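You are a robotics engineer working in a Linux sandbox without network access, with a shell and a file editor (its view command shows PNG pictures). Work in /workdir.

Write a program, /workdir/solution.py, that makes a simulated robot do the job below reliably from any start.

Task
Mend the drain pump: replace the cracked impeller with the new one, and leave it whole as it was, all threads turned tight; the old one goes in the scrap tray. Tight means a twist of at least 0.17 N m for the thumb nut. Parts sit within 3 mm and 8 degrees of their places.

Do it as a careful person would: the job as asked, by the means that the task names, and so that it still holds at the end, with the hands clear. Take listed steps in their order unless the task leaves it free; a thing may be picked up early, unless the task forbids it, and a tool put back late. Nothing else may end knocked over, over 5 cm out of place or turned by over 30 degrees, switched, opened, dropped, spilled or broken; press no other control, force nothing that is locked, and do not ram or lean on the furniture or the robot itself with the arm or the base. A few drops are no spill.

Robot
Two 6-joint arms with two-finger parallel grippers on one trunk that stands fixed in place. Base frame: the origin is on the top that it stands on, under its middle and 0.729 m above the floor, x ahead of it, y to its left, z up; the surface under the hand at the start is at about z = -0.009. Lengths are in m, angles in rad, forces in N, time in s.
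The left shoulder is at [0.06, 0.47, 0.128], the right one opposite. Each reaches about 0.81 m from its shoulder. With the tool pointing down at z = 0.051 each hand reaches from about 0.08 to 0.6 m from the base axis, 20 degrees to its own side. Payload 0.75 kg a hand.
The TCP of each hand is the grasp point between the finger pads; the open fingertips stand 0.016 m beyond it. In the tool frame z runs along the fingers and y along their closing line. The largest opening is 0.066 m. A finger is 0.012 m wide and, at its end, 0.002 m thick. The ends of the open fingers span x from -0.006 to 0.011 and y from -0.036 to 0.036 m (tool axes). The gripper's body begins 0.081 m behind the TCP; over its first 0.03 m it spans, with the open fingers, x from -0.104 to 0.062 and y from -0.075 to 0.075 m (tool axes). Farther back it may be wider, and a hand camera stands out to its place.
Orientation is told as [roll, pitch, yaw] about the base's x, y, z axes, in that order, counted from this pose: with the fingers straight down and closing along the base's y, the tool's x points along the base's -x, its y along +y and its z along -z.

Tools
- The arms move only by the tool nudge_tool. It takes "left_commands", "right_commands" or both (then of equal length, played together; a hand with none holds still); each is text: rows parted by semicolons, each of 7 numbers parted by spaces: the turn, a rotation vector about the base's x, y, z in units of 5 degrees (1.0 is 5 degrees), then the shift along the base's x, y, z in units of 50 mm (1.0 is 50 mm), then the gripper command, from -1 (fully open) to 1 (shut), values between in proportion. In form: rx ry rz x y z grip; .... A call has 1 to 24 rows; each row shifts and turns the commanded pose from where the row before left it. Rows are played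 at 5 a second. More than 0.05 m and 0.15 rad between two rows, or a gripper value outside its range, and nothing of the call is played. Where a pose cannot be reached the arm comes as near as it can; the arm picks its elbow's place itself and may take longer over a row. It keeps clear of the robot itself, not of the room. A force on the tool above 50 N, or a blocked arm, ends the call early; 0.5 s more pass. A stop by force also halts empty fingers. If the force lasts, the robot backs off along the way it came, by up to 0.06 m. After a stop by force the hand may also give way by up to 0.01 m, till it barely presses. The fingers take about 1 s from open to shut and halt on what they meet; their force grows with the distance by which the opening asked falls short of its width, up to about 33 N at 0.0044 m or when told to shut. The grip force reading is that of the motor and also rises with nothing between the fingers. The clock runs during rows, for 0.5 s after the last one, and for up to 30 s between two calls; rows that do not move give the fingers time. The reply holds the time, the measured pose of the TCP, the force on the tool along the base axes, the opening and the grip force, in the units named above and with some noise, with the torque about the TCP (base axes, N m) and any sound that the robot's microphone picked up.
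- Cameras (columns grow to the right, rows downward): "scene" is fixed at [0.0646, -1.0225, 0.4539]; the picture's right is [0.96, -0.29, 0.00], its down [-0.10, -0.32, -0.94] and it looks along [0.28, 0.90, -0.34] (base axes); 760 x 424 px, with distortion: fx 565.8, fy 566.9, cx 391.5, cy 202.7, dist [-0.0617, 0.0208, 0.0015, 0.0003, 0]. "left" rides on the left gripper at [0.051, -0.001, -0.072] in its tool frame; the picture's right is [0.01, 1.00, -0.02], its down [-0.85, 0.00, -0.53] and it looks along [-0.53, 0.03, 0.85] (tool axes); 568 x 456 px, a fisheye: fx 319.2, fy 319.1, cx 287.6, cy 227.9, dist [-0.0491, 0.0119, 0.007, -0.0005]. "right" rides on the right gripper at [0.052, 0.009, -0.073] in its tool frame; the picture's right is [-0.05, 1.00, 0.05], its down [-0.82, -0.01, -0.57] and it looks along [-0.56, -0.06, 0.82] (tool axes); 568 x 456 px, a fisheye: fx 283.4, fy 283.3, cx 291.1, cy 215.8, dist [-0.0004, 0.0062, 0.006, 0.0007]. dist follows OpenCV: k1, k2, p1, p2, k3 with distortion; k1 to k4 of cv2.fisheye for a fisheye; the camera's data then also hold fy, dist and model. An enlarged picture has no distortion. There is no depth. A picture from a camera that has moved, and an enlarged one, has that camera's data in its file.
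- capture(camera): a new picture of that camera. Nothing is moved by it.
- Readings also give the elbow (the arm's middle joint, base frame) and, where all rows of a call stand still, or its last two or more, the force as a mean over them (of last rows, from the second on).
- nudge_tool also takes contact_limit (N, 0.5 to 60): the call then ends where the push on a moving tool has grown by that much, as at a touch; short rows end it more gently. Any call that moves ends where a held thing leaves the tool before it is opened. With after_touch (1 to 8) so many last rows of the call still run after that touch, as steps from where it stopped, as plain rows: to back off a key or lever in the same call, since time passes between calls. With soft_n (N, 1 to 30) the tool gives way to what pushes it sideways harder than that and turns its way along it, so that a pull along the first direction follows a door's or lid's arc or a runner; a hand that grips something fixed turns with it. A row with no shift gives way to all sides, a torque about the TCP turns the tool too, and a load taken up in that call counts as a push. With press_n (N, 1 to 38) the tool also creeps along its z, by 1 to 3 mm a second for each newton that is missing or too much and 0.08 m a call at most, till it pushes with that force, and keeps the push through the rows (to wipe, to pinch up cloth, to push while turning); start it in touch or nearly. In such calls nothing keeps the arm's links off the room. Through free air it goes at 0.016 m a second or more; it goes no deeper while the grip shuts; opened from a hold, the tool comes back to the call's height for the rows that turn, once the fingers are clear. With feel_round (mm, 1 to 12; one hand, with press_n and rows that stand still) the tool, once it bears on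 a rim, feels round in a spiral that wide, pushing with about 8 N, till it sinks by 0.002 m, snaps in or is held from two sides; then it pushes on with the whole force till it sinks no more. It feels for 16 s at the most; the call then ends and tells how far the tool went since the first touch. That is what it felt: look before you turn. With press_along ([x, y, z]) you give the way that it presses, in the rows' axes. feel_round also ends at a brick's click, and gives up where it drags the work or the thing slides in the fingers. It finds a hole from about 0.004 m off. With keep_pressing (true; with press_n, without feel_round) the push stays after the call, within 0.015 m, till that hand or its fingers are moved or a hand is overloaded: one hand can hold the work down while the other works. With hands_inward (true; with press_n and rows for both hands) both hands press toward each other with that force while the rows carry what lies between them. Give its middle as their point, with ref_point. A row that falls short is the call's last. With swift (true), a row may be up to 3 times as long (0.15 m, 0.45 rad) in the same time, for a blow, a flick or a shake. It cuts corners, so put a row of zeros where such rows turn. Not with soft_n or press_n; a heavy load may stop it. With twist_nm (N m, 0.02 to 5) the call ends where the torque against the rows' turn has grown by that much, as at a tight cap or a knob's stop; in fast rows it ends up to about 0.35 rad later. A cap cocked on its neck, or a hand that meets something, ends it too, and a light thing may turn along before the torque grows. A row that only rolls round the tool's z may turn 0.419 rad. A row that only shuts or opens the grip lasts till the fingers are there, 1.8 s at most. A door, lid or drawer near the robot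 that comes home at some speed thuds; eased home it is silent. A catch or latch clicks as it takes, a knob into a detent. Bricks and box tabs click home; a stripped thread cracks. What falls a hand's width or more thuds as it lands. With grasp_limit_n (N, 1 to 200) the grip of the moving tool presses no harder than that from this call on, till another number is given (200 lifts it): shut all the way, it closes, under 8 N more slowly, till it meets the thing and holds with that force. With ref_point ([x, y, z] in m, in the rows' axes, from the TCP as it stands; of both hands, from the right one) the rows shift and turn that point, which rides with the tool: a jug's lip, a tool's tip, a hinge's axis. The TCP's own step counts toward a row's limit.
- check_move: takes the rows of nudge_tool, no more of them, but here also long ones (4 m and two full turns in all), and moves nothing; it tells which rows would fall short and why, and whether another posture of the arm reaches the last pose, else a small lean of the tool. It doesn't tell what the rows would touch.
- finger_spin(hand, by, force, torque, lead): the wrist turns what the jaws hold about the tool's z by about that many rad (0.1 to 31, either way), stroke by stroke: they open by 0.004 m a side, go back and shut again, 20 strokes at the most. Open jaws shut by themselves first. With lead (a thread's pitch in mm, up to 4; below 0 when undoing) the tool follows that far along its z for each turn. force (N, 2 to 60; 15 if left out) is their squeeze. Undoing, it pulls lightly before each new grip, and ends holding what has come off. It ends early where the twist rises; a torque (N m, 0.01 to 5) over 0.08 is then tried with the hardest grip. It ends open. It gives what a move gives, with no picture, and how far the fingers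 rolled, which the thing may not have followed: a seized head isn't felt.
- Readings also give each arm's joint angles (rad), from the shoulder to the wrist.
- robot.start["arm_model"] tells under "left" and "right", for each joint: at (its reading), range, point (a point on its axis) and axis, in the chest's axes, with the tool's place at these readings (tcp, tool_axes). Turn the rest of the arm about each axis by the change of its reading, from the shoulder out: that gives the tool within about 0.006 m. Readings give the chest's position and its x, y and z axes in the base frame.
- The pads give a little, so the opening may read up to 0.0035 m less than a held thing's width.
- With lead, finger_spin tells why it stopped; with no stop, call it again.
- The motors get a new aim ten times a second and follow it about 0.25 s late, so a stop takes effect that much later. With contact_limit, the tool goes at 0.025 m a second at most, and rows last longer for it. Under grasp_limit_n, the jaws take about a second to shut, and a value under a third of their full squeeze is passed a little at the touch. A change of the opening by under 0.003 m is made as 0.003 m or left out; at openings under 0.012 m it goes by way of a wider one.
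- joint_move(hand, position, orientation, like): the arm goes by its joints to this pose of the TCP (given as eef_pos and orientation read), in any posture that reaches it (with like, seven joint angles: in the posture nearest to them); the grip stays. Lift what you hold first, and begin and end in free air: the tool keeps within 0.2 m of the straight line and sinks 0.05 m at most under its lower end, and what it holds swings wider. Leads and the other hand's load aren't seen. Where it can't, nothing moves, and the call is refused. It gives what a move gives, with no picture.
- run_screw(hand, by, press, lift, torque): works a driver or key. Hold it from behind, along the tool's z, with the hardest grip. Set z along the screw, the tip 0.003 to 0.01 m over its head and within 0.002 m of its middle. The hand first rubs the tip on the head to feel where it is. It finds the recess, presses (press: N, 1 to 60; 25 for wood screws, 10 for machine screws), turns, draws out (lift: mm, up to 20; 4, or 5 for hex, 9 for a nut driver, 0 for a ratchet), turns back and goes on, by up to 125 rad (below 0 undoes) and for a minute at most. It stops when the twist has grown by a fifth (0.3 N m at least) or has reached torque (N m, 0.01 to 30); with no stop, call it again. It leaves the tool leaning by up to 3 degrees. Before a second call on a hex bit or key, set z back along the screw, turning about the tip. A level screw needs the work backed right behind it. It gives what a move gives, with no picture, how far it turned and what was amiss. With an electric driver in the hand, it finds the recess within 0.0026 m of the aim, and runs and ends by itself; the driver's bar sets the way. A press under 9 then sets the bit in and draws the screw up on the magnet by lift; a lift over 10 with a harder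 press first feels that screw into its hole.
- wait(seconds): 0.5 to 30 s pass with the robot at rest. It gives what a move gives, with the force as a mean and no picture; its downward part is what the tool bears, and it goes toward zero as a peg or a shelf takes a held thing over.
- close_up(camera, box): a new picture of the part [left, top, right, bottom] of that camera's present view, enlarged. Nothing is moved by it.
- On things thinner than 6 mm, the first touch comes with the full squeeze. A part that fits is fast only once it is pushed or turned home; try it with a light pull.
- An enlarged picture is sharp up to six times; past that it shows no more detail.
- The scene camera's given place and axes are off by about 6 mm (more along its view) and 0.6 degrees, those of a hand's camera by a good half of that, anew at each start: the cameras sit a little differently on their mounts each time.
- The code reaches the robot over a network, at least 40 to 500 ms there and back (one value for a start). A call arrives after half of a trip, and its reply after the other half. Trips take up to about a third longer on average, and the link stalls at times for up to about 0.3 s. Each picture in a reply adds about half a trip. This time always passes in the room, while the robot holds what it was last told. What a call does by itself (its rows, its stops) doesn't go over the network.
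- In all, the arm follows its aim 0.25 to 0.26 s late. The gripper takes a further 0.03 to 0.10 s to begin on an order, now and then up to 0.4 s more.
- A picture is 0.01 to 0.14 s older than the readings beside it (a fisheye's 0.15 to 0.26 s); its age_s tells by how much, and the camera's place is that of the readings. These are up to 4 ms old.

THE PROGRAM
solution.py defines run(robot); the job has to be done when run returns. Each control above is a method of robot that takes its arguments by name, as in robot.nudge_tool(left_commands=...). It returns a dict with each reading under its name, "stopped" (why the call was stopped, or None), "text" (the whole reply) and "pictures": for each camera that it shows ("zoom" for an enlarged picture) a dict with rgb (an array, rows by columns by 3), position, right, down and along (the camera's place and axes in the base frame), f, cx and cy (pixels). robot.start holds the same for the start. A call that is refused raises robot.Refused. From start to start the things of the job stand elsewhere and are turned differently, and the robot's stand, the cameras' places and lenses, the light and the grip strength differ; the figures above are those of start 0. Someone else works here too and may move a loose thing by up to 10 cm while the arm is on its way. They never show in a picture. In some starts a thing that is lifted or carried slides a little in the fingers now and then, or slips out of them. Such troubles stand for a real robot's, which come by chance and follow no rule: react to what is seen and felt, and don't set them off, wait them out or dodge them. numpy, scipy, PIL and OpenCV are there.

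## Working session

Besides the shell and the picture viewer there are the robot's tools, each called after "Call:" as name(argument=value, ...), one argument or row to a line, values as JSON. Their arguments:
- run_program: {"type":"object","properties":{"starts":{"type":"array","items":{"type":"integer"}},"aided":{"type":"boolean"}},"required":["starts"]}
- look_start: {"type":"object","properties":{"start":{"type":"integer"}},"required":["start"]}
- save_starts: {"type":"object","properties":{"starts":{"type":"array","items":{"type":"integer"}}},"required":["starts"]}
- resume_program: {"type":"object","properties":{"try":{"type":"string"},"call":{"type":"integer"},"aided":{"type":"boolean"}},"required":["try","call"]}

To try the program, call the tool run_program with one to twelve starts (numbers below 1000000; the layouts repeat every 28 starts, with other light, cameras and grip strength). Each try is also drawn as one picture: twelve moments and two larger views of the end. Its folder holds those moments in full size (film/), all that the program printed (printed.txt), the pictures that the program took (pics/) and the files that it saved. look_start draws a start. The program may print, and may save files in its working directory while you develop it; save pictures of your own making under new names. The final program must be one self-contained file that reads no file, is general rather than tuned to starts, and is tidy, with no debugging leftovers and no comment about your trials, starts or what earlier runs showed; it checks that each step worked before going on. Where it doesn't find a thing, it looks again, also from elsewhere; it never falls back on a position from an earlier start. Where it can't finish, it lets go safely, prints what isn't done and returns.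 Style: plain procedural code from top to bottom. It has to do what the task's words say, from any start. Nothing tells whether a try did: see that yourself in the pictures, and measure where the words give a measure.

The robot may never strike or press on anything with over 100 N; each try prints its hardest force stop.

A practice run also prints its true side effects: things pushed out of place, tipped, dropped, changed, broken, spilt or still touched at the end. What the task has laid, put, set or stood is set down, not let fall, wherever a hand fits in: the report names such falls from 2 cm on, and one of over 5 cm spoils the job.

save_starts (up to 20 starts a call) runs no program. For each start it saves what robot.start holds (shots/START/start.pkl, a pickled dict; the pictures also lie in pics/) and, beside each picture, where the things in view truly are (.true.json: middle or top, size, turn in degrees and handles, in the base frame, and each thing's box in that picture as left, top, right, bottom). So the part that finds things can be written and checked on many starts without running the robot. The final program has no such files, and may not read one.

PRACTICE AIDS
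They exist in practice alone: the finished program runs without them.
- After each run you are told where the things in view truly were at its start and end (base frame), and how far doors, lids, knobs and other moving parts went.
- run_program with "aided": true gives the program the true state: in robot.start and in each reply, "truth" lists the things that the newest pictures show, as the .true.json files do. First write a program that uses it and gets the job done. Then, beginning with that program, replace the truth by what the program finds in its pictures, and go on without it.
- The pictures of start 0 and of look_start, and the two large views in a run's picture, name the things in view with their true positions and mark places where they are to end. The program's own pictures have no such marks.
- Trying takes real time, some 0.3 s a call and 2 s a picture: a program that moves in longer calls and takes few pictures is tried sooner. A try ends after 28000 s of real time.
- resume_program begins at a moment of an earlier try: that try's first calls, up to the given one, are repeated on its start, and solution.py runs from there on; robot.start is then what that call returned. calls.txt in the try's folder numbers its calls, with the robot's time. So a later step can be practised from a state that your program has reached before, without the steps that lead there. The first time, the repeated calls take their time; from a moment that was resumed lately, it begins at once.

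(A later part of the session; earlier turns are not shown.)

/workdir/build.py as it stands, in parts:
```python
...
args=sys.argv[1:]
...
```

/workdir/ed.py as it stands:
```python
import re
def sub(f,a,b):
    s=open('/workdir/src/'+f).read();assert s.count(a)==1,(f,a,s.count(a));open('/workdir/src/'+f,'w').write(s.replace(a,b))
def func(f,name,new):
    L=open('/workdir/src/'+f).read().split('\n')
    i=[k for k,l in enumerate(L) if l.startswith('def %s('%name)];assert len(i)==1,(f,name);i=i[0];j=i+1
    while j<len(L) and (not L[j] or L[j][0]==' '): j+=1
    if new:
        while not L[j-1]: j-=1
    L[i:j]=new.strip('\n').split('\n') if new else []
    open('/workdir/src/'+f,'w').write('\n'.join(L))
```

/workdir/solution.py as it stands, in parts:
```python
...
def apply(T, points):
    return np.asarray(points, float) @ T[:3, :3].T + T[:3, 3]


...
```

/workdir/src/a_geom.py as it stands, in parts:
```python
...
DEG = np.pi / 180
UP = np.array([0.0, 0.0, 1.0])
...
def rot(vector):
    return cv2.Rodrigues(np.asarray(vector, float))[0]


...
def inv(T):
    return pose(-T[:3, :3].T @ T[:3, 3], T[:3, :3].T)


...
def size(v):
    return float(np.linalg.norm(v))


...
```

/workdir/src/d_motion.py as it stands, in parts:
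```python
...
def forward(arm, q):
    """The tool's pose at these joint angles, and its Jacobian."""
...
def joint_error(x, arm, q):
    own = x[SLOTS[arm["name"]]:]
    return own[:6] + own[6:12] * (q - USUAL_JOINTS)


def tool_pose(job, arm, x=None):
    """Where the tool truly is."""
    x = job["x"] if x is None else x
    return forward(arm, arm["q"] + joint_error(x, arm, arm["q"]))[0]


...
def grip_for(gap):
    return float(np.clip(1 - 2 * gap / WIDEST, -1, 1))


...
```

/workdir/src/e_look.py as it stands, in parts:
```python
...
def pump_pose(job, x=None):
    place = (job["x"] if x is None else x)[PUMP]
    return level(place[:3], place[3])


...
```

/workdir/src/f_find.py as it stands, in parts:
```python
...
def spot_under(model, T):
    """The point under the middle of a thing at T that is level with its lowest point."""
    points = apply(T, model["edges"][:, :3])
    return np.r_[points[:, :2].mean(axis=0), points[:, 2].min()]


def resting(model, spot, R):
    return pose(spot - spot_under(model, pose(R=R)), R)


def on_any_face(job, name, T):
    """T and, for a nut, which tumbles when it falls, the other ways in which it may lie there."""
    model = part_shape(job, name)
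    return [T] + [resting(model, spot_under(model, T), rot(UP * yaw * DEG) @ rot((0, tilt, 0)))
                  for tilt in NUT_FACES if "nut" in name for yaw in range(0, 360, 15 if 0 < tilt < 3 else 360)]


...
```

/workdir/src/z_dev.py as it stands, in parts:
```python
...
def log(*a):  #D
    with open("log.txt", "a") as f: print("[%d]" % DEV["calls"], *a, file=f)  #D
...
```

View /workdir/v/a.jpg

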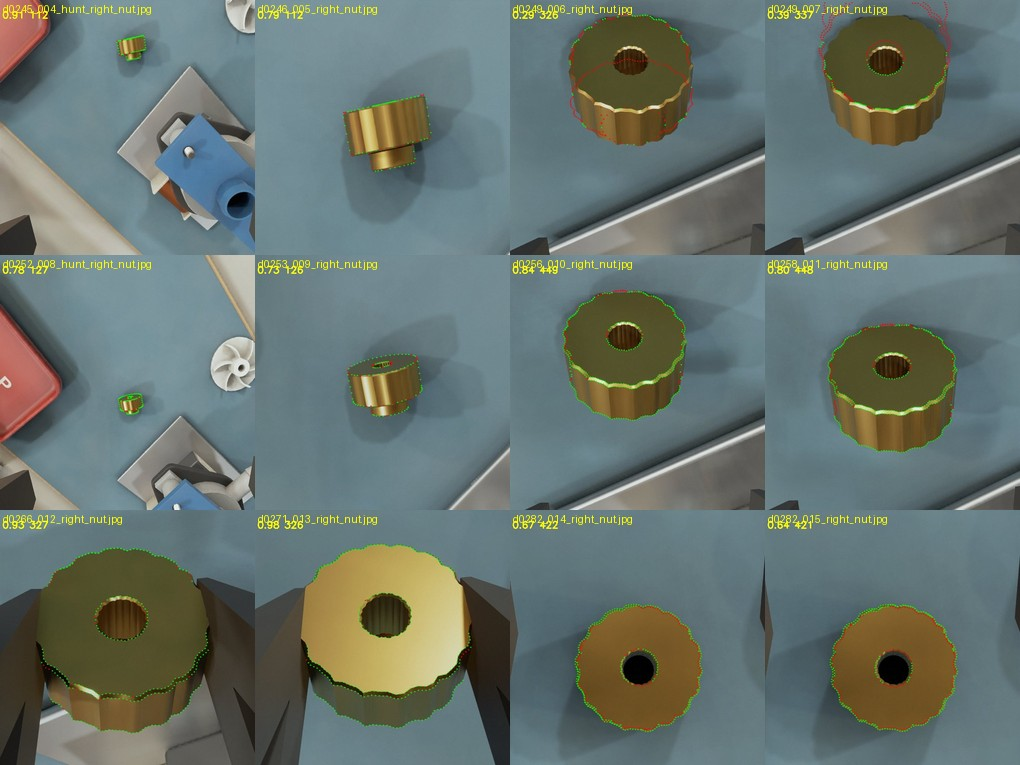

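```bash
cd /workdir && python3 - <<'E'
from ed import *
sub('f_find.py','''    return [T] + [resting(model, spot_under(model, T), rot(UP * yaw * DEG) @ rot((0, tilt, 0)))''','''    spot = np.minimum(spot_under(model, T), (np.inf, np.inf, pump_pose(job)[2, 3]))
    return [T] + [resting(model, spot, rot(UP * yaw * DEG) @ rot((0, tilt, 0)))''')
E
cat > x4.py <<'E'
_play=play
INJ={"rng":None,"done":set(),"long":False}
_travel=travel
def travel(job,arm,goal):
    INJ["long"]=size(goal[:2,3]-tool_pose(job,arm)[:2,3])>0.07
    try: _travel(job,arm,goal)
    finally: INJ["long"]=False
def play(job,arm,aims,grips=None,**limits):
    if INJ["long"] and arm["holds"] and job["done"] not in INJ["done"]:
        INJ["rng"]=rng=INJ["rng"] or np.random.default_rng(int(job["x"][37]*1e6))
        INJ["done"].add(job["done"])
        if rng.random()<0.6:
            k=rng.integers(2,len(aims)-2);g=grip_for(arm["gap"]+0.007)
            name=arm["holds"];log("INJECT",name,(inv(pump_pose(job))@forward(arm,aims[k]+joint_error(job["x"],arm,aims[k]))[0])[:3,3].round(3))
            arm["holds"]=None
            _play(job,arm,aims[:k+2]+[aims[k+1]]*2,[1.0]*k+[g]*3+[1.0])
            arm["holds"]=name
            raise InterruptedError("injected")
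    _play(job,arm,aims,grips,**limits)
E
python3 build.py x4.py
```

```text
(no output)
```

Call:
run_program(
  starts=[7,12,13,15,16,20,21,22],
  aided=true,
)

```text
start 7: the program crashed; ended at 68 s after 36 calls; force stops 0; side effects: none; picture: runs/037_start7/film.png
truly, at the start (base frame, m): new impeller middle [0.151, -0.211, 0.02], turned -173.0 degrees; pump housing middle [0.201, -0.048, 0.095], turned -102.0 degrees; inlet cover middle [0.217, -0.051, 0.129], turned -102.0 degrees; thumb nut middle [0.228, -0.001, 0.129], turned -102.0 degrees; thumb nut middle [0.207, -0.101, 0.129], turned -102.0 degrees; scrap top [0.264, -0.269, 0.013], turned -87.0 degrees; leaflet middle [0.469, -0.407, 0.131], turned -91.0 degrees; laundry detergent middle [0.418, 0.483, 0.141], turned -168.0 degrees; scrap tray middle [0.264, -0.269, 0.02], turned -87.0 degrees; cream pillowcase middle [0.709, -0.435, 0.161], its own corners [[0.595, -0.249, 0.158], [0.595, -0.256, 0.16], [0.593, -0.255, 0.162], [0.601, -0.251, 0.162]], 28% lying open; pump motor middle [0.222, -0.052, 0.071], turned -102.0 degrees; ironing board middle [0.714, -0.339, -0.283], turned -91.0 degrees; orange t-shirt middle [0.229, -0.707, 0.024], its own corners (two of the hem, then the upper outer ends) [[0.247, -0.715, -0.001], [0.214, -0.656, -0.001], [0.193, -0.619, 0.003], [0.294, -0.78, -0.001]], the middle of its top edge [0.231, -0.592, -0.001], 24% lying open; pump repair board middle [0.22, -0.04, 0.004], turned -91.0 degrees
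truly, at the end (base frame, m): new impeller middle [0.151, -0.211, 0.02], turned -173.0 degrees; pump housing middle [0.201, -0.048, 0.095], turned -102.0 degrees; inlet cover middle [0.217, -0.051, 0.129], turned -102.0 degrees; thumb nut middle [0.228, -0.001, 0.129], turned -102.0 degrees; thumb nut middle [0.207, -0.101, 0.129], turned -102.0 degrees; scrap top [0.264, -0.269, 0.013], turned -87.0 degrees; scrap tray middle [0.264, -0.269, 0.02], turned -87.0 degrees; pump motor middle [0.222, -0.052, 0.071], turned -102.0 degrees; pump repair board middle [0.22, -0.04, 0.004], turned -91.0 degrees; leaflet middle [0.469, -0.407, 0.131], turned -91.0 degrees; laundry detergent middle [0.418, 0.483, 0.141], turned -168.0 degrees
Traceback (most recent call last):
  File "solution.py", line 1648, in run
    carry_out(job, step, job["arms"][side], name)
    ~~~~~~~~~^^^^^^^^^^^^^^^^^^^^^^^^^^^^^^^^^^^^
  File "solution.py", line 1620, in carry_out
    step(job, take_turn(job, arm["name"]), name)
    ~~~~^^^^^^^^^^^^^^^^^^^^^^^^^^^^^^^^^^^^^^^^
  File "solution.py", line 1539, in lay_aside
    job["places"][name] = free_place(job, arm, name, ASIDE[name])
                          ~~~~~~~~~~^^^^^^^^^^^^^^^^^^^^^^^^^^^^^
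  File "solution.py", line 1183, in free_place
    log("   place", name, apply(inv(pump), T[:3, 3]).round(3))  #D
                                    ^^^^
NameError: name 'pump' is not defined

start 12: the program crashed; ended at 69 s after 37 calls; force stops 0; side effects: none; picture: runs/037_start12/film.png
truly, at the start (base frame, m): new impeller middle [0.196, -0.183, 0.02], turned -128.0 degrees; pump housing middle [0.215, -0.007, 0.095], turned -88.0 degrees; inlet cover middle [0.232, -0.007, 0.129], turned -88.0 degrees; thumb nut middle [0.23, 0.044, 0.129], turned -88.0 degrees; thumb nut middle [0.233, -0.057, 0.129], turned -88.0 degrees; scrap top [0.333, -0.254, 0.013], turned 91.0 degrees; pump motor middle [0.237, -0.006, 0.071], turned -88.0 degrees; pump repair board middle [0.234, -0.018, 0.003], turned -85.0 degrees; scrap tray middle [0.333, -0.254, 0.02], turned 91.0 degrees; leaflet middle [0.509, -0.357, 0.13], turned -85.0 degrees
truly, at the end (base frame, m): new impeller middle [0.196, -0.183, 0.02], turned -128.0 degrees; pump housing middle [0.215, -0.007, 0.095], turned -88.0 degrees; inlet cover middle [0.232, -0.007, 0.129], turned -88.0 degrees; thumb nut middle [0.23, 0.044, 0.129], turned -88.0 degrees; thumb nut middle [0.233, -0.057, 0.129], turned -88.0 degrees; scrap top [0.333, -0.254, 0.013], turned 91.0 degrees; scrap tray middle [0.333, -0.254, 0.02], turned 91.0 degrees; pump motor middle [0.237, -0.006, 0.071], turned -88.0 degrees; leaflet middle [0.509, -0.357, 0.13], turned -85.0 degrees; pump repair board middle [0.234, -0.018, 0.003], turned -85.0 degrees; washing soda box middle [0.398, 0.539, 0.093], turned -4.0 degrees
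Traceback (most recent call last):
  File "solution.py", line 1648, in run
    carry_out(job, step, job["arms"][side], name)
    ~~~~~~~~~^^^^^^^^^^^^^^^^^^^^^^^^^^^^^^^^^^^^
  File "solution.py", line 1620, in carry_out
    step(job, take_turn(job, arm["name"]), name)
    ~~~~^^^^^^^^^^^^^^^^^^^^^^^^^^^^^^^^^^^^^^^^
  File "solution.py", line 1539, in lay_aside
    job["places"][name] = free_place(job, arm, name, ASIDE[name])
                          ~~~~~~~~~~^^^^^^^^^^^^^^^^^^^^^^^^^^^^^
  File "solution.py", line 1183, in free_place
    log("   place", name, apply(inv(pump), T[:3, 3]).round(3))  #D
                                    ^^^^
NameError: name 'pump' is not defined

start 13: the program crashed; ended at 65 s after 37 calls; force stops 0; side effects: none; picture: runs/037_start13/film.png
truly, at the start (base frame, m): new impeller middle [0.176, -0.116, 0.015], turned 41.0 degrees; pump housing middle [0.239, 0.012, 0.085], turned -80.0 degrees; inlet cover middle [0.254, 0.015, 0.117], turned -80.0 degrees; thumb nut middle [0.246, 0.062, 0.117], turned -80.0 degrees; thumb nut middle [0.263, -0.033, 0.117], turned -80.0 degrees; scrap top [0.358, -0.206, 0.009], turned 112.0 degrees; scrap tray middle [0.358, -0.206, 0.016], turned 112.0 degrees; pump motor middle [0.259, 0.016, 0.063], turned -80.0 degrees; pump repair board middle [0.249, 0.005, -0.001], turned -77.0 degrees; leaflet middle [0.57, -0.291, 0.126], turned -77.0 degrees; iron heat dial middle [0.736, 0.12, 0.237], turned to 0.0 degrees (shut 0.0, open 270.0); iron middle [0.732, 0.135, 0.234], turned -77.0 degrees; foam seal can middle [0.331, 0.539, 0.088], turned 46.0 degrees
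truly, at the end (base frame, m): new impeller middle [0.176, -0.116, 0.015], turned 41.0 degrees; pump housing middle [0.239, 0.012, 0.085], turned -80.0 degrees; inlet cover middle [0.254, 0.015, 0.117], turned -80.0 degrees; thumb nut middle [0.246, 0.062, 0.117], turned -80.0 degrees; thumb nut middle [0.263, -0.033, 0.117], turned -80.0 degrees; scrap top [0.358, -0.206, 0.009], turned 112.0 degrees; pump motor middle [0.259, 0.016, 0.063], turned -80.0 degrees; scrap tray middle [0.358, -0.206, 0.016], turned 112.0 degrees; pump repair board middle [0.249, 0.005, -0.001], turned -77.0 degrees; foam seal can middle [0.331, 0.539, 0.088], turned 46.0 degrees; empty jar middle [-0.107, 0.326, 0.051], turned -3.0 degrees; leaflet middle [0.57, -0.291, 0.126], turned -77.0 degrees
truly, parts that move: iron heat dial turns from 0 (shut) to 270 (open) degrees: 0 at the start, 0 to 0 on the way, 0 at the end
Traceback (most recent call last):
  File "solution.py", line 1648, in run
    carry_out(job, step, job["arms"][side], name)
    ~~~~~~~~~^^^^^^^^^^^^^^^^^^^^^^^^^^^^^^^^^^^^
  File "solution.py", line 1620, in carry_out
    step(job, take_turn(job, arm["name"]), name)
    ~~~~^^^^^^^^^^^^^^^^^^^^^^^^^^^^^^^^^^^^^^^^
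  File "solution.py", line 1539, in lay_aside
    job["places"][name] = free_place(job, arm, name, ASIDE[name])
                          ~~~~~~~~~~^^^^^^^^^^^^^^^^^^^^^^^^^^^^^
  File "solution.py", line 1183, in free_place
    log("   place", name, apply(inv(pump), T[:3, 3]).round(3))  #D
                                    ^^^^
NameError: name 'pump' is not defined

start 15: the program crashed; ended at 68 s after 37 calls; force stops 0; side effects: none; picture: runs/037_start15/film.png
truly, at the start (base frame, m): new impeller middle [0.125, -0.074, 0.013], turned 125.0 degrees; pump housing middle [0.203, 0.023, 0.087], turned -70.0 degrees; inlet cover middle [0.218, 0.029, 0.121], turned -70.0 degrees; thumb nut middle [0.201, 0.076, 0.121], turned -70.0 degrees; thumb nut middle [0.235, -0.019, 0.121], turned -70.0 degrees; scrap top [0.342, -0.198, 0.007], turned 97.0 degrees; scrap tray middle [0.342, -0.198, 0.014], turned 97.0 degrees; pump motor middle [0.223, 0.03, 0.064], turned -70.0 degrees; pump repair board middle [0.22, 0.012, -0.003], turned -78.0 degrees; leaflet middle [0.542, -0.289, 0.124], turned -79.0 degrees; iron heat dial middle [0.708, 0.121, 0.23], turned to 0.0 degrees (shut 0.0, open 270.0); iron middle [0.704, 0.135, 0.226], turned -78.0 degrees
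truly, at the end (base frame, m): new impeller middle [0.125, -0.074, 0.013], turned 125.0 degrees; pump housing middle [0.203, 0.023, 0.087], turned -70.0 degrees; inlet cover middle [0.218, 0.029, 0.121], turned -70.0 degrees; thumb nut middle [0.201, 0.076, 0.121], turned -70.0 degrees; thumb nut middle [0.235, -0.019, 0.121], turned -70.0 degrees; scrap top [0.342, -0.198, 0.007], turned 97.0 degrees; pump motor middle [0.223, 0.03, 0.064], turned -70.0 degrees; scrap tray middle [0.342, -0.198, 0.014], turned 97.0 degrees; pump repair board middle [0.22, 0.012, -0.003], turned -78.0 degrees; gloss black can middle [0.337, 0.528, 0.086], turned 124.0 degrees; empty jar middle [-0.172, 0.34, 0.049], turned 50.0 degrees; leaflet middle [0.542, -0.289, 0.124], turned -79.0 degrees
truly, parts that move: iron heat dial turns from 0 (shut) to 270 (open) degrees: 0 at the start, 0 to 0 on the way, 0 at the end
Traceback (most recent call last):
  File "solution.py", line 1648, in run
    carry_out(job, step, job["arms"][side], name)
    ~~~~~~~~~^^^^^^^^^^^^^^^^^^^^^^^^^^^^^^^^^^^^
  File "solution.py", line 1620, in carry_out
    step(job, take_turn(job, arm["name"]), name)
    ~~~~^^^^^^^^^^^^^^^^^^^^^^^^^^^^^^^^^^^^^^^^
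  File "solution.py", line 1539, in lay_aside
    job["places"][name] = free_place(job, arm, name, ASIDE[name])
                          ~~~~~~~~~~^^^^^^^^^^^^^^^^^^^^^^^^^^^^^
  File "solution.py", line 1183, in free_place
    log("   place", name, apply(inv(pump), T[:3, 3]).round(3))  #D
                                    ^^^^
NameError: name 'pump' is not defined

start 16: the program crashed; ended at 68 s after 37 calls; force stops 0; side effects: none; picture: runs/037_start16/film.png
truly, at the start (base frame, m): new impeller middle [0.123, -0.061, 0.014], turned -24.0 degrees; pump housing middle [0.206, 0.008, 0.088], turned -81.0 degrees; inlet cover middle [0.222, 0.011, 0.123], turned -81.0 degrees; thumb nut middle [0.214, 0.061, 0.123], turned -81.0 degrees; thumb nut middle [0.23, -0.04, 0.123], turned -81.0 degrees; scrap top [0.324, -0.199, 0.007], turned 101.0 degrees; scrap tray middle [0.324, -0.199, 0.014], turned 101.0 degrees; pump motor middle [0.227, 0.012, 0.065], turned -81.0 degrees; leaflet middle [0.524, -0.287, 0.124], turned -78.0 degrees; pump repair board middle [0.208, 0.014, -0.003], turned -78.0 degrees; iron heat dial middle [0.696, 0.123, 0.228], turned to 0.0 degrees (shut 0.0, open 270.0); iron middle [0.693, 0.138, 0.225], turned -78.0 degrees
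truly, at the end (base frame, m): new impeller middle [0.123, -0.061, 0.014], turned -24.0 degrees; pump housing middle [0.206, 0.008, 0.088], turned -81.0 degrees; inlet cover middle [0.222, 0.011, 0.123], turned -81.0 degrees; thumb nut middle [0.214, 0.061, 0.123], turned -81.0 degrees; thumb nut middle [0.23, -0.04, 0.123], turned -81.0 degrees; scrap top [0.324, -0.199, 0.007], turned 101.0 degrees; scrap tray middle [0.324, -0.199, 0.014], turned 101.0 degrees; pump motor middle [0.227, 0.012, 0.065], turned -81.0 degrees; pump repair board middle [0.208, 0.014, -0.003], turned -78.0 degrees; leaflet middle [0.524, -0.287, 0.124], turned -78.0 degrees
truly, parts that move: iron heat dial turns from 0 (shut) to 270 (open) degrees: 0 at the start, 0 to 0 on the way, 0 at the end
Traceback (most recent call last):
  File "solution.py", line 1648, in run
    carry_out(job, step, job["arms"][side], name)
    ~~~~~~~~~^^^^^^^^^^^^^^^^^^^^^^^^^^^^^^^^^^^^
  File "solution.py", line 1620, in carry_out
    step(job, take_turn(job, arm["name"]), name)
    ~~~~^^^^^^^^^^^^^^^^^^^^^^^^^^^^^^^^^^^^^^^^
  File "solution.py", line 1539, in lay_aside
    job["places"][name] = free_place(job, arm, name, ASIDE[name])
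                          ~~~~~~~~~~^^^^^^^^^^^^^^^^^^^^^^^^^^^^^
  File "solution.py", line 1183, in free_place
    log("   place", name, apply(inv(pump), T[:3, 3]).round(3))  #D
                                    ^^^^
NameError: name 'pump' is not defined

start 20: the program crashed; ended at 60 s after 37 calls; force stops 0; side effects: none; picture: runs/037_start20/film.png
truly, at the start (base frame, m): new impeller middle [0.123, -0.135, 0.021], turned 98.0 degrees; pump housing middle [0.207, 0.003, 0.093], turned -93.0 degrees; inlet cover middle [0.223, 0.003, 0.126], turned -93.0 degrees; thumb nut middle [0.226, 0.051, 0.126], turned -93.0 degrees; thumb nut middle [0.22, -0.046, 0.126], turned -93.0 degrees; scrap top [0.317, -0.233, 0.015], turned 100.0 degrees; leaflet middle [0.506, -0.34, 0.132], turned -84.0 degrees; pump motor middle [0.228, 0.002, 0.07], turned -93.0 degrees; scrap tray middle [0.317, -0.233, 0.022], turned 100.0 degrees; pump repair board middle [0.223, -0.008, 0.005], turned -84.0 degrees; cream pillowcase middle [0.757, -0.338, 0.162], its own corners [[0.621, -0.168, 0.16], [0.622, -0.175, 0.161], [0.62, -0.174, 0.163], [0.628, -0.169, 0.164]], 28% lying open; ironing board middle [0.751, -0.243, -0.282], turned -84.0 degrees; iron heat dial middle [0.72, 0.049, 0.244], turned to 0.0 degrees (shut 0.0, open 270.0); iron middle [0.718, 0.064, 0.24], turned -84.0 degrees
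truly, at the end (base frame, m): new impeller middle [0.123, -0.135, 0.021], turned 98.0 degrees; pump housing middle [0.207, 0.003, 0.093], turned -93.0 degrees; inlet cover middle [0.223, 0.003, 0.126], turned -93.0 degrees; thumb nut middle [0.226, 0.051, 0.126], turned -93.0 degrees; thumb nut middle [0.22, -0.046, 0.126], turned -93.0 degrees; scrap top [0.317, -0.233, 0.015], turned 100.0 degrees; scrap tray middle [0.317, -0.233, 0.022], turned 100.0 degrees; pump motor middle [0.228, 0.002, 0.07], turned -93.0 degrees; pump repair board middle [0.223, -0.008, 0.005], turned -84.0 degrees; leaflet middle [0.506, -0.34, 0.132], turned -84.0 degrees
truly, parts that move: iron heat dial turns from 0 (shut) to 270 (open) degrees: 0 at the start, 0 to 0 on the way, 0 at the end
Traceback (most recent call last):
  File "solution.py", line 1648, in run
    carry_out(job, step, job["arms"][side], name)
    ~~~~~~~~~^^^^^^^^^^^^^^^^^^^^^^^^^^^^^^^^^^^^
  File "solution.py", line 1620, in carry_out
    step(job, take_turn(job, arm["name"]), name)
    ~~~~^^^^^^^^^^^^^^^^^^^^^^^^^^^^^^^^^^^^^^^^
  File "solution.py", line 1539, in lay_aside
    job["places"][name] = free_place(job, arm, name, ASIDE[name])
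                          ~~~~~~~~~~^^^^^^^^^^^^^^^^^^^^^^^^^^^^^
  File "solution.py", line 1183, in free_place
    log("   place", name, apply(inv(pump), T[:3, 3]).round(3))  #D
                                    ^^^^
NameError: name 'pump' is not defined

start 21: the program crashed; ended at 66 s after 37 calls; force stops 0; side effects: none; picture: runs/037_start21/film.png
truly, at the start (base frame, m): new impeller middle [0.207, -0.15, 0.013], turned 24.0 degrees; pump housing middle [0.263, -0.014, 0.089], turned -76.0 degrees; inlet cover middle [0.279, -0.01, 0.123], turned -76.0 degrees; thumb nut middle [0.267, 0.04, 0.123], turned -76.0 degrees; thumb nut middle [0.291, -0.06, 0.123], turned -76.0 degrees; scrap top [0.356, -0.149, 0.006], turned -175.0 degrees; pump motor middle [0.284, -0.009, 0.065], turned -76.0 degrees; scrap tray middle [0.356, -0.149, 0.013], turned -175.0 degrees; pump repair board middle [0.279, -0.01, -0.003], turned -76.0 degrees; leaflet middle [0.608, -0.303, 0.123], turned -77.0 degrees; iron heat dial middle [0.764, 0.112, 0.232], turned to 0.0 degrees (shut 0.0, open 270.0); iron middle [0.76, 0.127, 0.228], turned -76.0 degrees
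truly, at the end (base frame, m): new impeller middle [0.207, -0.15, 0.013], turned 24.0 degrees; pump housing middle [0.263, -0.014, 0.089], turned -76.0 degrees; inlet cover middle [0.279, -0.01, 0.123], turned -76.0 degrees; thumb nut middle [0.267, 0.04, 0.123], turned -76.0 degrees; thumb nut middle [0.291, -0.06, 0.123], turned -76.0 degrees; scrap top [0.356, -0.149, 0.006], turned -175.0 degrees; pump motor middle [0.284, -0.009, 0.065], turned -76.0 degrees; scrap tray middle [0.356, -0.149, 0.013], turned -175.0 degrees; pump repair board middle [0.279, -0.01, -0.003], turned -76.0 degrees
truly, parts that move: iron heat dial turns from 0 (shut) to 270 (open) degrees: 0 at the start, 0 to 0 on the way, 0 at the end
Traceback (most recent call last):
  File "solution.py", line 1648, in run
    carry_out(job, step, job["arms"][side], name)
    ~~~~~~~~~^^^^^^^^^^^^^^^^^^^^^^^^^^^^^^^^^^^^
  File "solution.py", line 1620, in carry_out
    step(job, take_turn(job, arm["name"]), name)
    ~~~~^^^^^^^^^^^^^^^^^^^^^^^^^^^^^^^^^^^^^^^^
  File "solution.py", line 1539, in lay_aside
    job["places"][name] = free_place(job, arm, name, ASIDE[name])
                          ~~~~~~~~~~^^^^^^^^^^^^^^^^^^^^^^^^^^^^^
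  File "solution.py", line 1183, in free_place
    log("   place", name, apply(inv(pump), T[:3, 3]).round(3))  #D
                                    ^^^^
NameError: name 'pump' is not defined

start 22: the program crashed; ended at 67 s after 37 calls; force stops 0; side effects: none; picture: runs/037_start22/film.png
truly, at the start (base frame, m): new impeller middle [0.12, -0.151, 0.015], turned 131.0 degrees; pump housing middle [0.215, -0.012, 0.089], turned -92.0 degrees; inlet cover middle [0.231, -0.013, 0.123], turned -92.0 degrees; thumb nut middle [0.234, 0.038, 0.123], turned -92.0 degrees; thumb nut middle [0.229, -0.063, 0.123], turned -92.0 degrees; scrap top [0.281, -0.243, 0.009], turned 102.0 degrees; pump motor middle [0.236, -0.013, 0.066], turned -92.0 degrees; leaflet middle [0.479, -0.392, 0.126], turned -89.0 degrees; scrap tray middle [0.281, -0.243, 0.016], turned 102.0 degrees; pump repair board middle [0.223, -0.03, -0.001], turned -90.0 degrees; cream pillowcase middle [0.72, -0.415, 0.156], its own corners [[0.602, -0.231, 0.153], [0.602, -0.238, 0.155], [0.6, -0.237, 0.157], [0.609, -0.233, 0.157]], 28% lying open; ironing board middle [0.723, -0.319, -0.288], turned -90.0 degrees; iron heat dial middle [0.723, -0.024, 0.227], turned to 0.0 degrees (shut 0.0, open 270.0); iron middle [0.723, -0.01, 0.223], turned -90.0 degrees
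truly, at the end (base frame, m): new impeller middle [0.12, -0.151, 0.015], turned 131.0 degrees; pump housing middle [0.215, -0.012, 0.089], turned -92.0 degrees; inlet cover middle [0.231, -0.013, 0.123], turned -92.0 degrees; thumb nut middle [0.234, 0.038, 0.123], turned -92.0 degrees; thumb nut middle [0.229, -0.063, 0.123], turned -92.0 degrees; scrap top [0.281, -0.243, 0.009], turned 102.0 degrees; scrap tray middle [0.281, -0.243, 0.016], turned 102.0 degrees; pump motor middle [0.236, -0.013, 0.066], turned -92.0 degrees; pump repair board middle [0.223, -0.03, -0.001], turned -90.0 degrees; leaflet middle [0.479, -0.392, 0.126], turned -89.0 degrees
truly, parts that move: iron heat dial turns from 0 (shut) to 270 (open) degrees: 0 at the start, 0 to 0 on the way, 0 at the end
Traceback (most recent call last):
  File "solution.py", line 1648, in run
    carry_out(job, step, job["arms"][side], name)
    ~~~~~~~~~^^^^^^^^^^^^^^^^^^^^^^^^^^^^^^^^^^^^
  File "solution.py", line 1620, in carry_out
    step(job, take_turn(job, arm["name"]), name)
    ~~~~^^^^^^^^^^^^^^^^^^^^^^^^^^^^^^^^^^^^^^^^
  File "solution.py", line 1539, in lay_aside
    job["places"][name] = free_place(job, arm, name, ASIDE[name])
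                          ~~~~~~~~~~^^^^^^^^^^^^^^^^^^^^^^^^^^^^^
  File "solution.py", line 1183, in free_place
    log("   place", name, apply(inv(pump), T[:3, 3]).round(3))  #D
                                    ^^^^
NameError: name 'pump' is not defined
```

```bash
cd /workdir && python3 - <<'E'
from ed import *
sub('f_find.py','log("   place", name, apply(inv(pump), T[:3, 3])','log("   place", name, apply(inv(pump_pose(job)), T[:3, 3])')
E
cat >> build.py <<'E'
import dis,builtins,ast
ns={};code=compile(src,'solution.py','exec');exec(code,ns);used=set()
def walk(c):
    for i in dis.get_instructions(c):
        if i.opname in('LOAD_GLOBAL','LOAD_NAME'):
            used.add(i.argval)
            if i.argval not in ns and not hasattr(builtins,i.argval): print('UNDEFINED',i.argval,'in',c.co_name)
    for k in c.co_consts:
        if hasattr(k,'co_code'): walk(k)
walk(code)
if final:
    print('unused globals',[k for k in ns if k not in used and k not in('run','__builtins__','__doc__')])
    for f in ast.walk(ast.parse(src)):
        if isinstance(f,ast.FunctionDef):
            N=[n for n in ast.walk(f) if isinstance(n,ast.Name)]
            u=({n.id for n in N if isinstance(n.ctx,ast.Store)}|{a.arg for a in f.args.args})-{n.id for n in N if isinstance(n.ctx,ast.Load)}-{'_'}
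            if u: print('unused in',f.name,u)
E
python3 build.py final; python3 build.py x4.py
```

```text
unused globals []
```

Call:
run_program(
  starts=[7,12,13,15,16,20,21,22],
  aided=true,
)

```text
start 7: the program ran to its end; ended at 722 s after 382 calls; force stops 1, the hardest at 68 N; side effects: none; picture: runs/038_start7/film.png
truly, at the start (base frame, m): new impeller middle [0.151, -0.211, 0.02], turned -173.0 degrees; pump housing middle [0.201, -0.048, 0.095], turned -102.0 degrees; inlet cover middle [0.217, -0.051, 0.129], turned -102.0 degrees; thumb nut middle [0.228, -0.001, 0.129], turned -102.0 degrees; thumb nut middle [0.207, -0.101, 0.129], turned -102.0 degrees; scrap top [0.264, -0.269, 0.013], turned -87.0 degrees; leaflet middle [0.469, -0.407, 0.131], turned -91.0 degrees; laundry detergent middle [0.418, 0.483, 0.141], turned -168.0 degrees; scrap tray middle [0.264, -0.269, 0.02], turned -87.0 degrees; cream pillowcase middle [0.709, -0.435, 0.161], its own corners [[0.595, -0.249, 0.158], [0.595, -0.256, 0.16], [0.593, -0.255, 0.162], [0.601, -0.251, 0.162]], 28% lying open; pump motor middle [0.222, -0.052, 0.071], turned -102.0 degrees; ironing board middle [0.714, -0.339, -0.283], turned -91.0 degrees; orange t-shirt middle [0.229, -0.707, 0.024], its own corners (two of the hem, then the upper outer ends) [[0.247, -0.715, -0.001], [0.214, -0.656, -0.001], [0.193, -0.619, 0.003], [0.294, -0.78, -0.001]], the middle of its top edge [0.231, -0.592, -0.001], 24% lying open; pump repair board middle [0.22, -0.04, 0.004], turned -91.0 degrees
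truly, at the end (base frame, m): new impeller middle [0.151, -0.211, 0.02], turned -173.0 degrees; pump housing middle [0.205, -0.041, 0.095], turned -105.0 degrees; inlet cover middle [0.221, -0.046, 0.129], turned -105.0 degrees; thumb nut middle [0.136, 0.012, 0.021], turned 159.0 degrees; thumb nut middle [0.207, -0.095, 0.129], turned -105.0 degrees; scrap top [0.264, -0.269, 0.013], turned -87.0 degrees; scrap tray middle [0.264, -0.269, 0.02], turned -87.0 degrees; leaflet middle [0.469, -0.407, 0.131], turned -91.0 degrees; pump motor middle [0.226, -0.047, 0.071], turned -105.0 degrees; laundry detergent middle [0.459, 0.512, 0.141], turned -169.0 degrees; pump repair board middle [0.22, -0.04, 0.004], turned -91.0 degrees
Interrupted at the left nut: injected
Interrupted at the left nut: the left nut does not lie still
Interrupted at the left nut: the left nut does not lie still
Interrupted at the left nut: the left nut does not lie still
Interrupted at the left nut: stopped in row 20 (left hand): the force on the tool passed its limit at 68 N (the readings are from after the stop); the commanded pose is now the measured one
Interrupted at the left nut: the left nut does not lie still
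Stopped: too many interruptions at the left nut. Not done: lay aside the left nut, lay aside the right nut, lay aside the cover, lay aside the housing, scrap the old impeller, refit the new impeller, refit the housing, refit the cover, refit the left nut, refit the right nut

start 12: the program ran to its end; ended at 626 s after 339 calls; force stops 0; side effects: none; picture: runs/038_start12/film.png
truly, at the start (base frame, m): new impeller middle [0.196, -0.183, 0.02], turned -128.0 degrees; pump housing middle [0.215, -0.007, 0.095], turned -88.0 degrees; inlet cover middle [0.232, -0.007, 0.129], turned -88.0 degrees; thumb nut middle [0.23, 0.044, 0.129], turned -88.0 degrees; thumb nut middle [0.233, -0.057, 0.129], turned -88.0 degrees; scrap top [0.333, -0.254, 0.013], turned 91.0 degrees; pump motor middle [0.237, -0.006, 0.071], turned -88.0 degrees; pump repair board middle [0.234, -0.018, 0.003], turned -85.0 degrees; scrap tray middle [0.333, -0.254, 0.02], turned 91.0 degrees; leaflet middle [0.509, -0.357, 0.13], turned -85.0 degrees
truly, at the end (base frame, m): new impeller middle [0.196, -0.182, 0.02], turned -128.0 degrees; pump housing middle [0.212, 0.002, 0.095], turned -93.0 degrees; inlet cover middle [0.428, -0.004, 0.013], turned -98.0 degrees; thumb nut middle [0.326, 0.139, 0.017], turned 115.0 degrees; thumb nut middle [0.212, -0.047, 0.024], turned -101.0 degrees; cracked impeller middle [0.228, 0.0, 0.089], turned -93.0 degrees; scrap top [0.333, -0.254, 0.013], turned 91.0 degrees; scrap tray middle [0.333, -0.254, 0.02], turned 91.0 degrees; leaflet middle [0.509, -0.357, 0.13], turned -85.0 degrees; washing soda box middle [0.398, 0.539, 0.093], turned -4.0 degrees; pump motor middle [0.233, 0.0, 0.071], turned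 -93.0 degrees; pump repair board middle [0.234, -0.018, 0.003], turned -85.0 degrees
truly, parts that move: iron heat dial turns from 0 (shut) to 270 (open) degrees: 0 at the start, 0 to 0 on the way, 0 at the end
Interrupted at the left nut: injected
Interrupted at the right nut: injected
Interrupted at the right nut: the right hand did not reach its aim
Stopped: the pump cannot be found standing upright. Not done: lay aside the right nut, lay aside the cover, lay aside the housing, scrap the old impeller, refit the new impeller, refit the housing, refit the cover, refit the left nut, refit the right nut

start 13: the program ran to its end; ended at 699 s after 409 calls; force stops 0; side effects: none; picture: runs/038_start13/film.png
truly, at the start (base frame, m): new impeller middle [0.176, -0.116, 0.015], turned 41.0 degrees; pump housing middle [0.239, 0.012, 0.085], turned -80.0 degrees; inlet cover middle [0.254, 0.015, 0.117], turned -80.0 degrees; thumb nut middle [0.246, 0.062, 0.117], turned -80.0 degrees; thumb nut middle [0.263, -0.033, 0.117], turned -80.0 degrees; scrap top [0.358, -0.206, 0.009], turned 112.0 degrees; scrap tray middle [0.358, -0.206, 0.016], turned 112.0 degrees; pump motor middle [0.259, 0.016, 0.063], turned -80.0 degrees; pump repair board middle [0.249, 0.005, -0.001], turned -77.0 degrees; leaflet middle [0.57, -0.291, 0.126], turned -77.0 degrees; iron heat dial middle [0.736, 0.12, 0.237], turned to 0.0 degrees (shut 0.0, open 270.0); iron middle [0.732, 0.135, 0.234], turned -77.0 degrees; foam seal can middle [0.331, 0.539, 0.088], turned 46.0 degrees
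truly, at the end (base frame, m): new impeller middle [0.176, -0.116, 0.015], turned 41.0 degrees; pump housing middle [0.12, 0.044, 0.022], turned -106.0 degrees; inlet cover middle [0.246, 0.221, 0.019], turned -82.0 degrees; thumb nut middle [0.3, 0.222, 0.012], turned 25.0 degrees; thumb nut middle [0.373, -0.094, 0.012], turned 157.0 degrees; cracked impeller middle [0.254, 0.012, 0.079], turned -83.0 degrees; scrap top [0.358, -0.206, 0.009], turned 112.0 degrees; scrap tray middle [0.358, -0.206, 0.016], turned 112.0 degrees; foam seal can middle [0.331, 0.539, 0.088], turned 46.0 degrees; pump motor middle [0.259, 0.013, 0.063], turned -83.0 degrees; empty jar middle [-0.107, 0.326, 0.051], turned -3.0 degrees; pump repair board middle [0.249, 0.005, -0.001], turned -77.0 degrees; leaflet middle [0.57, -0.291, 0.126], turned -77.0 degrees
truly, parts that move: iron heat dial turns from 0 (shut) to 270 (open) degrees: 0 at the start, 0 to 0 on the way, 0 at the end
Interrupted at the left nut: injected
Interrupted at the housing: injected
Stopped: the housing cannot be found lying so that it can be taken. Not done: lay aside the housing, scrap the old impeller, refit the new impeller, refit the housing, refit the cover, refit the left nut, refit the right nut

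start 15: the program ran to its end; ended at 1450 s after 862 calls; force stops 6, the hardest at 71 N; side effects: none; picture: runs/038_start15/film.png
truly, at the start (base frame, m): new impeller middle [0.125, -0.074, 0.013], turned 125.0 degrees; pump housing middle [0.203, 0.023, 0.087], turned -70.0 degrees; inlet cover middle [0.218, 0.029, 0.121], turned -70.0 degrees; thumb nut middle [0.201, 0.076, 0.121], turned -70.0 degrees; thumb nut middle [0.235, -0.019, 0.121], turned -70.0 degrees; scrap top [0.342, -0.198, 0.007], turned 97.0 degrees; scrap tray middle [0.342, -0.198, 0.014], turned 97.0 degrees; pump motor middle [0.223, 0.03, 0.064], turned -70.0 degrees; pump repair board middle [0.22, 0.012, -0.003], turned -78.0 degrees; leaflet middle [0.542, -0.289, 0.124], turned -79.0 degrees; iron heat dial middle [0.708, 0.121, 0.23], turned to 0.0 degrees (shut 0.0, open 270.0); iron middle [0.704, 0.135, 0.226], turned -78.0 degrees
truly, at the end (base frame, m): new impeller middle [0.226, 0.045, 0.081], turned 171.0 degrees; pump housing middle [0.211, 0.038, 0.087], turned -69.0 degrees; inlet cover middle [0.086, 0.101, 0.021], turned -56.0 degrees; thumb nut middle [0.264, 0.196, 0.01], turned -173.0 degrees; thumb nut middle [0.236, -0.158, 0.01], turned -69.0 degrees; cracked impeller middle [0.328, -0.206, 0.017], turned -81.0 degrees; scrap top [0.342, -0.198, 0.007], turned 97.0 degrees; scrap tray middle [0.342, -0.198, 0.014], turned 97.0 degrees; gloss black can middle [0.337, 0.528, 0.086], turned 124.0 degrees; pump motor middle [0.231, 0.046, 0.064], turned -69.0 degrees; leaflet middle [0.542, -0.289, 0.124], turned -79.0 degrees; pump repair board middle [0.22, 0.013, -0.003], turned -78.0 degrees; empty jar middle [-0.172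, 0.34, 0.049], turned 50.0 degrees
truly, parts that move: iron heat dial turns from 0 (shut) to 270 (open) degrees: 0 at the start, 0 to 0 on the way, 0 at the end
Interrupted at the right nut: injected
Interrupted at the right nut: stopped in row 18 (right hand): the force on the tool passed its limit at 50 N (the readings are from after the stop); the commanded pose is now the measured one
Interrupted at the right nut: the right nut does not lie still
Interrupted at the housing: injected
Interrupted at the old impeller: injected
Interrupted at the cover: injected
Interrupted at the cover: stopped in row 11 (left hand): the force on the tool passed its limit at 64 N (the readings are from after the stop); the commanded pose is now the measured one
Interrupted at the cover: stopped in row 11 (left hand): the force on the tool passed its limit at 66 N (the readings are from after the stop); the commanded pose is now the measured one
Interrupted at the cover: stopped in row 11 (left hand): the force on the tool passed its limit at 61 N (the readings are from after the stop); the commanded pose is now the measured one
Interrupted at the cover: stopped in row 11 (left hand): the force on the tool passed its limit at 71 N (the readings are from after the stop); the commanded pose is now the measured one
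Interrupted at the cover: stopped in row 11 (left hand): the force on the tool passed its limit at 60 N (the readings are from after the stop); the commanded pose is now the measured one
Stopped: too many interruptions at the cover. Not done: refit the cover, refit the left nut, refit the right nut

start 16: the program ran to its end; ended at 1483 s after 947 calls; force stops 0; side effects: none; picture: runs/038_start16/film.png
truly, at the start (base frame, m): new impeller middle [0.123, -0.061, 0.014], turned -24.0 degrees; pump housing middle [0.206, 0.008, 0.088], turned -81.0 degrees; inlet cover middle [0.222, 0.011, 0.123], turned -81.0 degrees; thumb nut middle [0.214, 0.061, 0.123], turned -81.0 degrees; thumb nut middle [0.23, -0.04, 0.123], turned -81.0 degrees; scrap top [0.324, -0.199, 0.007], turned 101.0 degrees; scrap tray middle [0.324, -0.199, 0.014], turned 101.0 degrees; pump motor middle [0.227, 0.012, 0.065], turned -81.0 degrees; leaflet middle [0.524, -0.287, 0.124], turned -78.0 degrees; pump repair board middle [0.208, 0.014, -0.003], turned -78.0 degrees; iron heat dial middle [0.696, 0.123, 0.228], turned to 0.0 degrees (shut 0.0, open 270.0); iron middle [0.693, 0.138, 0.225], turned -78.0 degrees
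truly, at the end (base frame, m): new impeller middle [0.232, 0.012, 0.083], turned -22.0 degrees; pump housing middle [0.216, 0.01, 0.088], turned -82.0 degrees; inlet cover middle [0.232, 0.013, 0.123], turned -82.0 degrees; thumb nut middle [0.226, 0.063, 0.123], turned -80.0 degrees; thumb nut middle [0.239, -0.038, 0.123], turned -11.0 degrees; cracked impeller middle [0.316, -0.199, 0.018], turned -78.0 degrees; scrap top [0.323, -0.199, 0.007], turned 101.0 degrees; scrap tray middle [0.323, -0.199, 0.014], turned 101.0 degrees; leaflet middle [0.524, -0.287, 0.124], turned -78.0 degrees; pump motor middle [0.237, 0.013, 0.065], turned -83.0 degrees; pump repair board middle [0.208, 0.014, -0.003], turned -78.0 degrees
truly, parts that move: iron heat dial turns from 0 (shut) to 270 (open) degrees: 0 at the start, 0 to 0 on the way, 0 at the end
Interrupted at the cover: injected
Interrupted at the new impeller: injected
Interrupted at the cover: injected
Interrupted at the left nut: injected
The new impeller is in, the pump is closed with both nuts tight, and the old impeller lies in the tray.

start 20: the program ran to its end; ended at 1503 s after 1084 calls; force stops 0; side effects: none; picture: runs/038_start20/film.png
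truly, at the start (base frame, m): new impeller middle [0.123, -0.135, 0.021], turned 98.0 degrees; pump housing middle [0.207, 0.003, 0.093], turned -93.0 degrees; inlet cover middle [0.223, 0.003, 0.126], turned -93.0 degrees; thumb nut middle [0.226, 0.051, 0.126], turned -93.0 degrees; thumb nut middle [0.22, -0.046, 0.126], turned -93.0 degrees; scrap top [0.317, -0.233, 0.015], turned 100.0 degrees; leaflet middle [0.506, -0.34, 0.132], turned -84.0 degrees; pump motor middle [0.228, 0.002, 0.07], turned -93.0 degrees; scrap tray middle [0.317, -0.233, 0.022], turned 100.0 degrees; pump repair board middle [0.223, -0.008, 0.005], turned -84.0 degrees; cream pillowcase middle [0.757, -0.338, 0.162], its own corners [[0.621, -0.168, 0.16], [0.622, -0.175, 0.161], [0.62, -0.174, 0.163], [0.628, -0.169, 0.164]], 28% lying open; ironing board middle [0.751, -0.243, -0.282], turned -84.0 degrees; iron heat dial middle [0.72, 0.049, 0.244], turned to 0.0 degrees (shut 0.0, open 270.0); iron middle [0.718, 0.064, 0.24], turned -84.0 degrees
truly, at the end (base frame, m): new impeller middle [0.224, 0.004, 0.087], turned 82.0 degrees; pump housing middle [0.207, 0.007, 0.093], turned -96.0 degrees; inlet cover middle [0.223, 0.006, 0.126], turned -96.0 degrees; thumb nut middle [0.229, 0.053, 0.126], turned -105.0 degrees; thumb nut middle [0.254, -0.104, 0.022], turned 152.0 degrees; cracked impeller middle [0.312, -0.236, 0.025], turned -139.0 degrees; scrap top [0.318, -0.233, 0.015], turned 100.0 degrees; scrap tray middle [0.318, -0.233, 0.022], turned 100.0 degrees; leaflet middle [0.506, -0.34, 0.132], turned -84.0 degrees; pump motor middle [0.228, 0.004, 0.07], turned -96.0 degrees; pump repair board middle [0.223, -0.007, 0.005], turned -84.0 degrees
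truly, parts that move: iron heat dial turns from 0 (shut) to 270 (open) degrees: 0 at the start, 0 to 0 on the way, 0 at the end
Interrupted at the cover: injected
Interrupted at the housing: injected
Interrupted at the old impeller: injected
Interrupted at the new impeller: injected
Interrupted at the housing: injected
Interrupted at the cover: injected
Interrupted at the right nut: injected
Stopped: the right nut cannot be stood upright. Not done: refit the right nut

start 21: the program ran to its end; ended at 243 s after 143 calls; force stops 0; side effects: none; picture: runs/038_start21/film.png
truly, at the start (base frame, m): new impeller middle [0.207, -0.15, 0.013], turned 24.0 degrees; pump housing middle [0.263, -0.014, 0.089], turned -76.0 degrees; inlet cover middle [0.279, -0.01, 0.123], turned -76.0 degrees; thumb nut middle [0.267, 0.04, 0.123], turned -76.0 degrees; thumb nut middle [0.291, -0.06, 0.123], turned -76.0 degrees; scrap top [0.356, -0.149, 0.006], turned -175.0 degrees; pump motor middle [0.284, -0.009, 0.065], turned -76.0 degrees; scrap tray middle [0.356, -0.149, 0.013], turned -175.0 degrees; pump repair board middle [0.279, -0.01, -0.003], turned -76.0 degrees; leaflet middle [0.608, -0.303, 0.123], turned -77.0 degrees; iron heat dial middle [0.764, 0.112, 0.232], turned to 0.0 degrees (shut 0.0, open 270.0); iron middle [0.76, 0.127, 0.228], turned -76.0 degrees
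truly, at the end (base frame, m): new impeller middle [0.207, -0.15, 0.013], turned 24.0 degrees; pump housing middle [0.264, -0.011, 0.089], turned -75.0 degrees; inlet cover middle [0.28, -0.007, 0.124], turned -75.0 degrees; thumb nut middle [0.345, 0.152, 0.01], turned 136.0 degrees; thumb nut middle [0.293, -0.057, 0.123], turned -75.0 degrees; scrap top [0.356, -0.149, 0.006], turned -175.0 degrees; scrap tray middle [0.356, -0.149, 0.013], turned -175.0 degrees; pump motor middle [0.285, -0.005, 0.065], turned -75.0 degrees; pump repair board middle [0.279, -0.01, -0.003], turned -76.0 degrees
truly, parts that move: iron heat dial turns from 0 (shut) to 270 (open) degrees: 0 at the start, 0 to 0 on the way, 0 at the end
Stopped: there is no free place for the right nut. Not done: lay aside the right nut, lay aside the cover, lay aside the housing, scrap the old impeller, refit the new impeller, refit the housing, refit the cover, refit the left nut, refit the right nut

start 22: the program ran to its end; ended at 382 s after 222 calls; force stops 0; side effects: dp nut0 was dropped, not set down; picture: runs/038_start22/film.png
truly, at the start (base frame, m): new impeller middle [0.12, -0.151, 0.015], turned 131.0 degrees; pump housing middle [0.215, -0.012, 0.089], turned -92.0 degrees; inlet cover middle [0.231, -0.013, 0.123], turned -92.0 degrees; thumb nut middle [0.234, 0.038, 0.123], turned -92.0 degrees; thumb nut middle [0.229, -0.063, 0.123], turned -92.0 degrees; scrap top [0.281, -0.243, 0.009], turned 102.0 degrees; pump motor middle [0.236, -0.013, 0.066], turned -92.0 degrees; leaflet middle [0.479, -0.392, 0.126], turned -89.0 degrees; scrap tray middle [0.281, -0.243, 0.016], turned 102.0 degrees; pump repair board middle [0.223, -0.03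, -0.001], turned -90.0 degrees; cream pillowcase middle [0.72, -0.415, 0.156], its own corners [[0.602, -0.231, 0.153], [0.602, -0.238, 0.155], [0.6, -0.237, 0.157], [0.609, -0.233, 0.157]], 28% lying open; ironing board middle [0.723, -0.319, -0.288], turned -90.0 degrees; iron heat dial middle [0.723, -0.024, 0.227], turned to 0.0 degrees (shut 0.0, open 270.0); iron middle [0.723, -0.01, 0.223], turned -90.0 degrees
truly, at the end (base frame, m): new impeller middle [0.12, -0.152, 0.015], turned 131.0 degrees; pump housing middle [0.218, -0.012, 0.089], turned -91.0 degrees; inlet cover middle [0.235, -0.012, 0.123], turned -91.0 degrees; thumb nut middle [0.286, 0.143, 0.016], turned -67.0 degrees; thumb nut middle [0.233, -0.063, 0.123], turned -91.0 degrees; scrap top [0.281, -0.244, 0.009], turned 102.0 degrees; scrap tray middle [0.281, -0.244, 0.016], turned 102.0 degrees; leaflet middle [0.479, -0.392, 0.126], turned -89.0 degrees; pump motor middle [0.239, -0.013, 0.066], turned -91.0 degrees; pump repair board middle [0.223, -0.031, -0.001], turned -90.0 degrees
truly, parts that move: iron heat dial turns from 0 (shut) to 270 (open) degrees: 0 at the start, 0 to 0 on the way, 0 at the end
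Interrupted at the left nut: injected
Interrupted at the left nut: the fingers met something above the left nut
Interrupted at the left nut: the fingers met something above the left nut
Interrupted at the left nut: the fingers met something above the left nut
Interrupted at the left nut: the fingers met something above the left nut
Interrupted at the left nut: the fingers met something above the left nut
Stopped: too many interruptions at the left nut. Not done: lay aside the left nut, lay aside the right nut, lay aside the cover, lay aside the housing, scrap the old impeller, refit the new impeller, refit the housing, refit the cover, refit the left nut, refit the right nut
```

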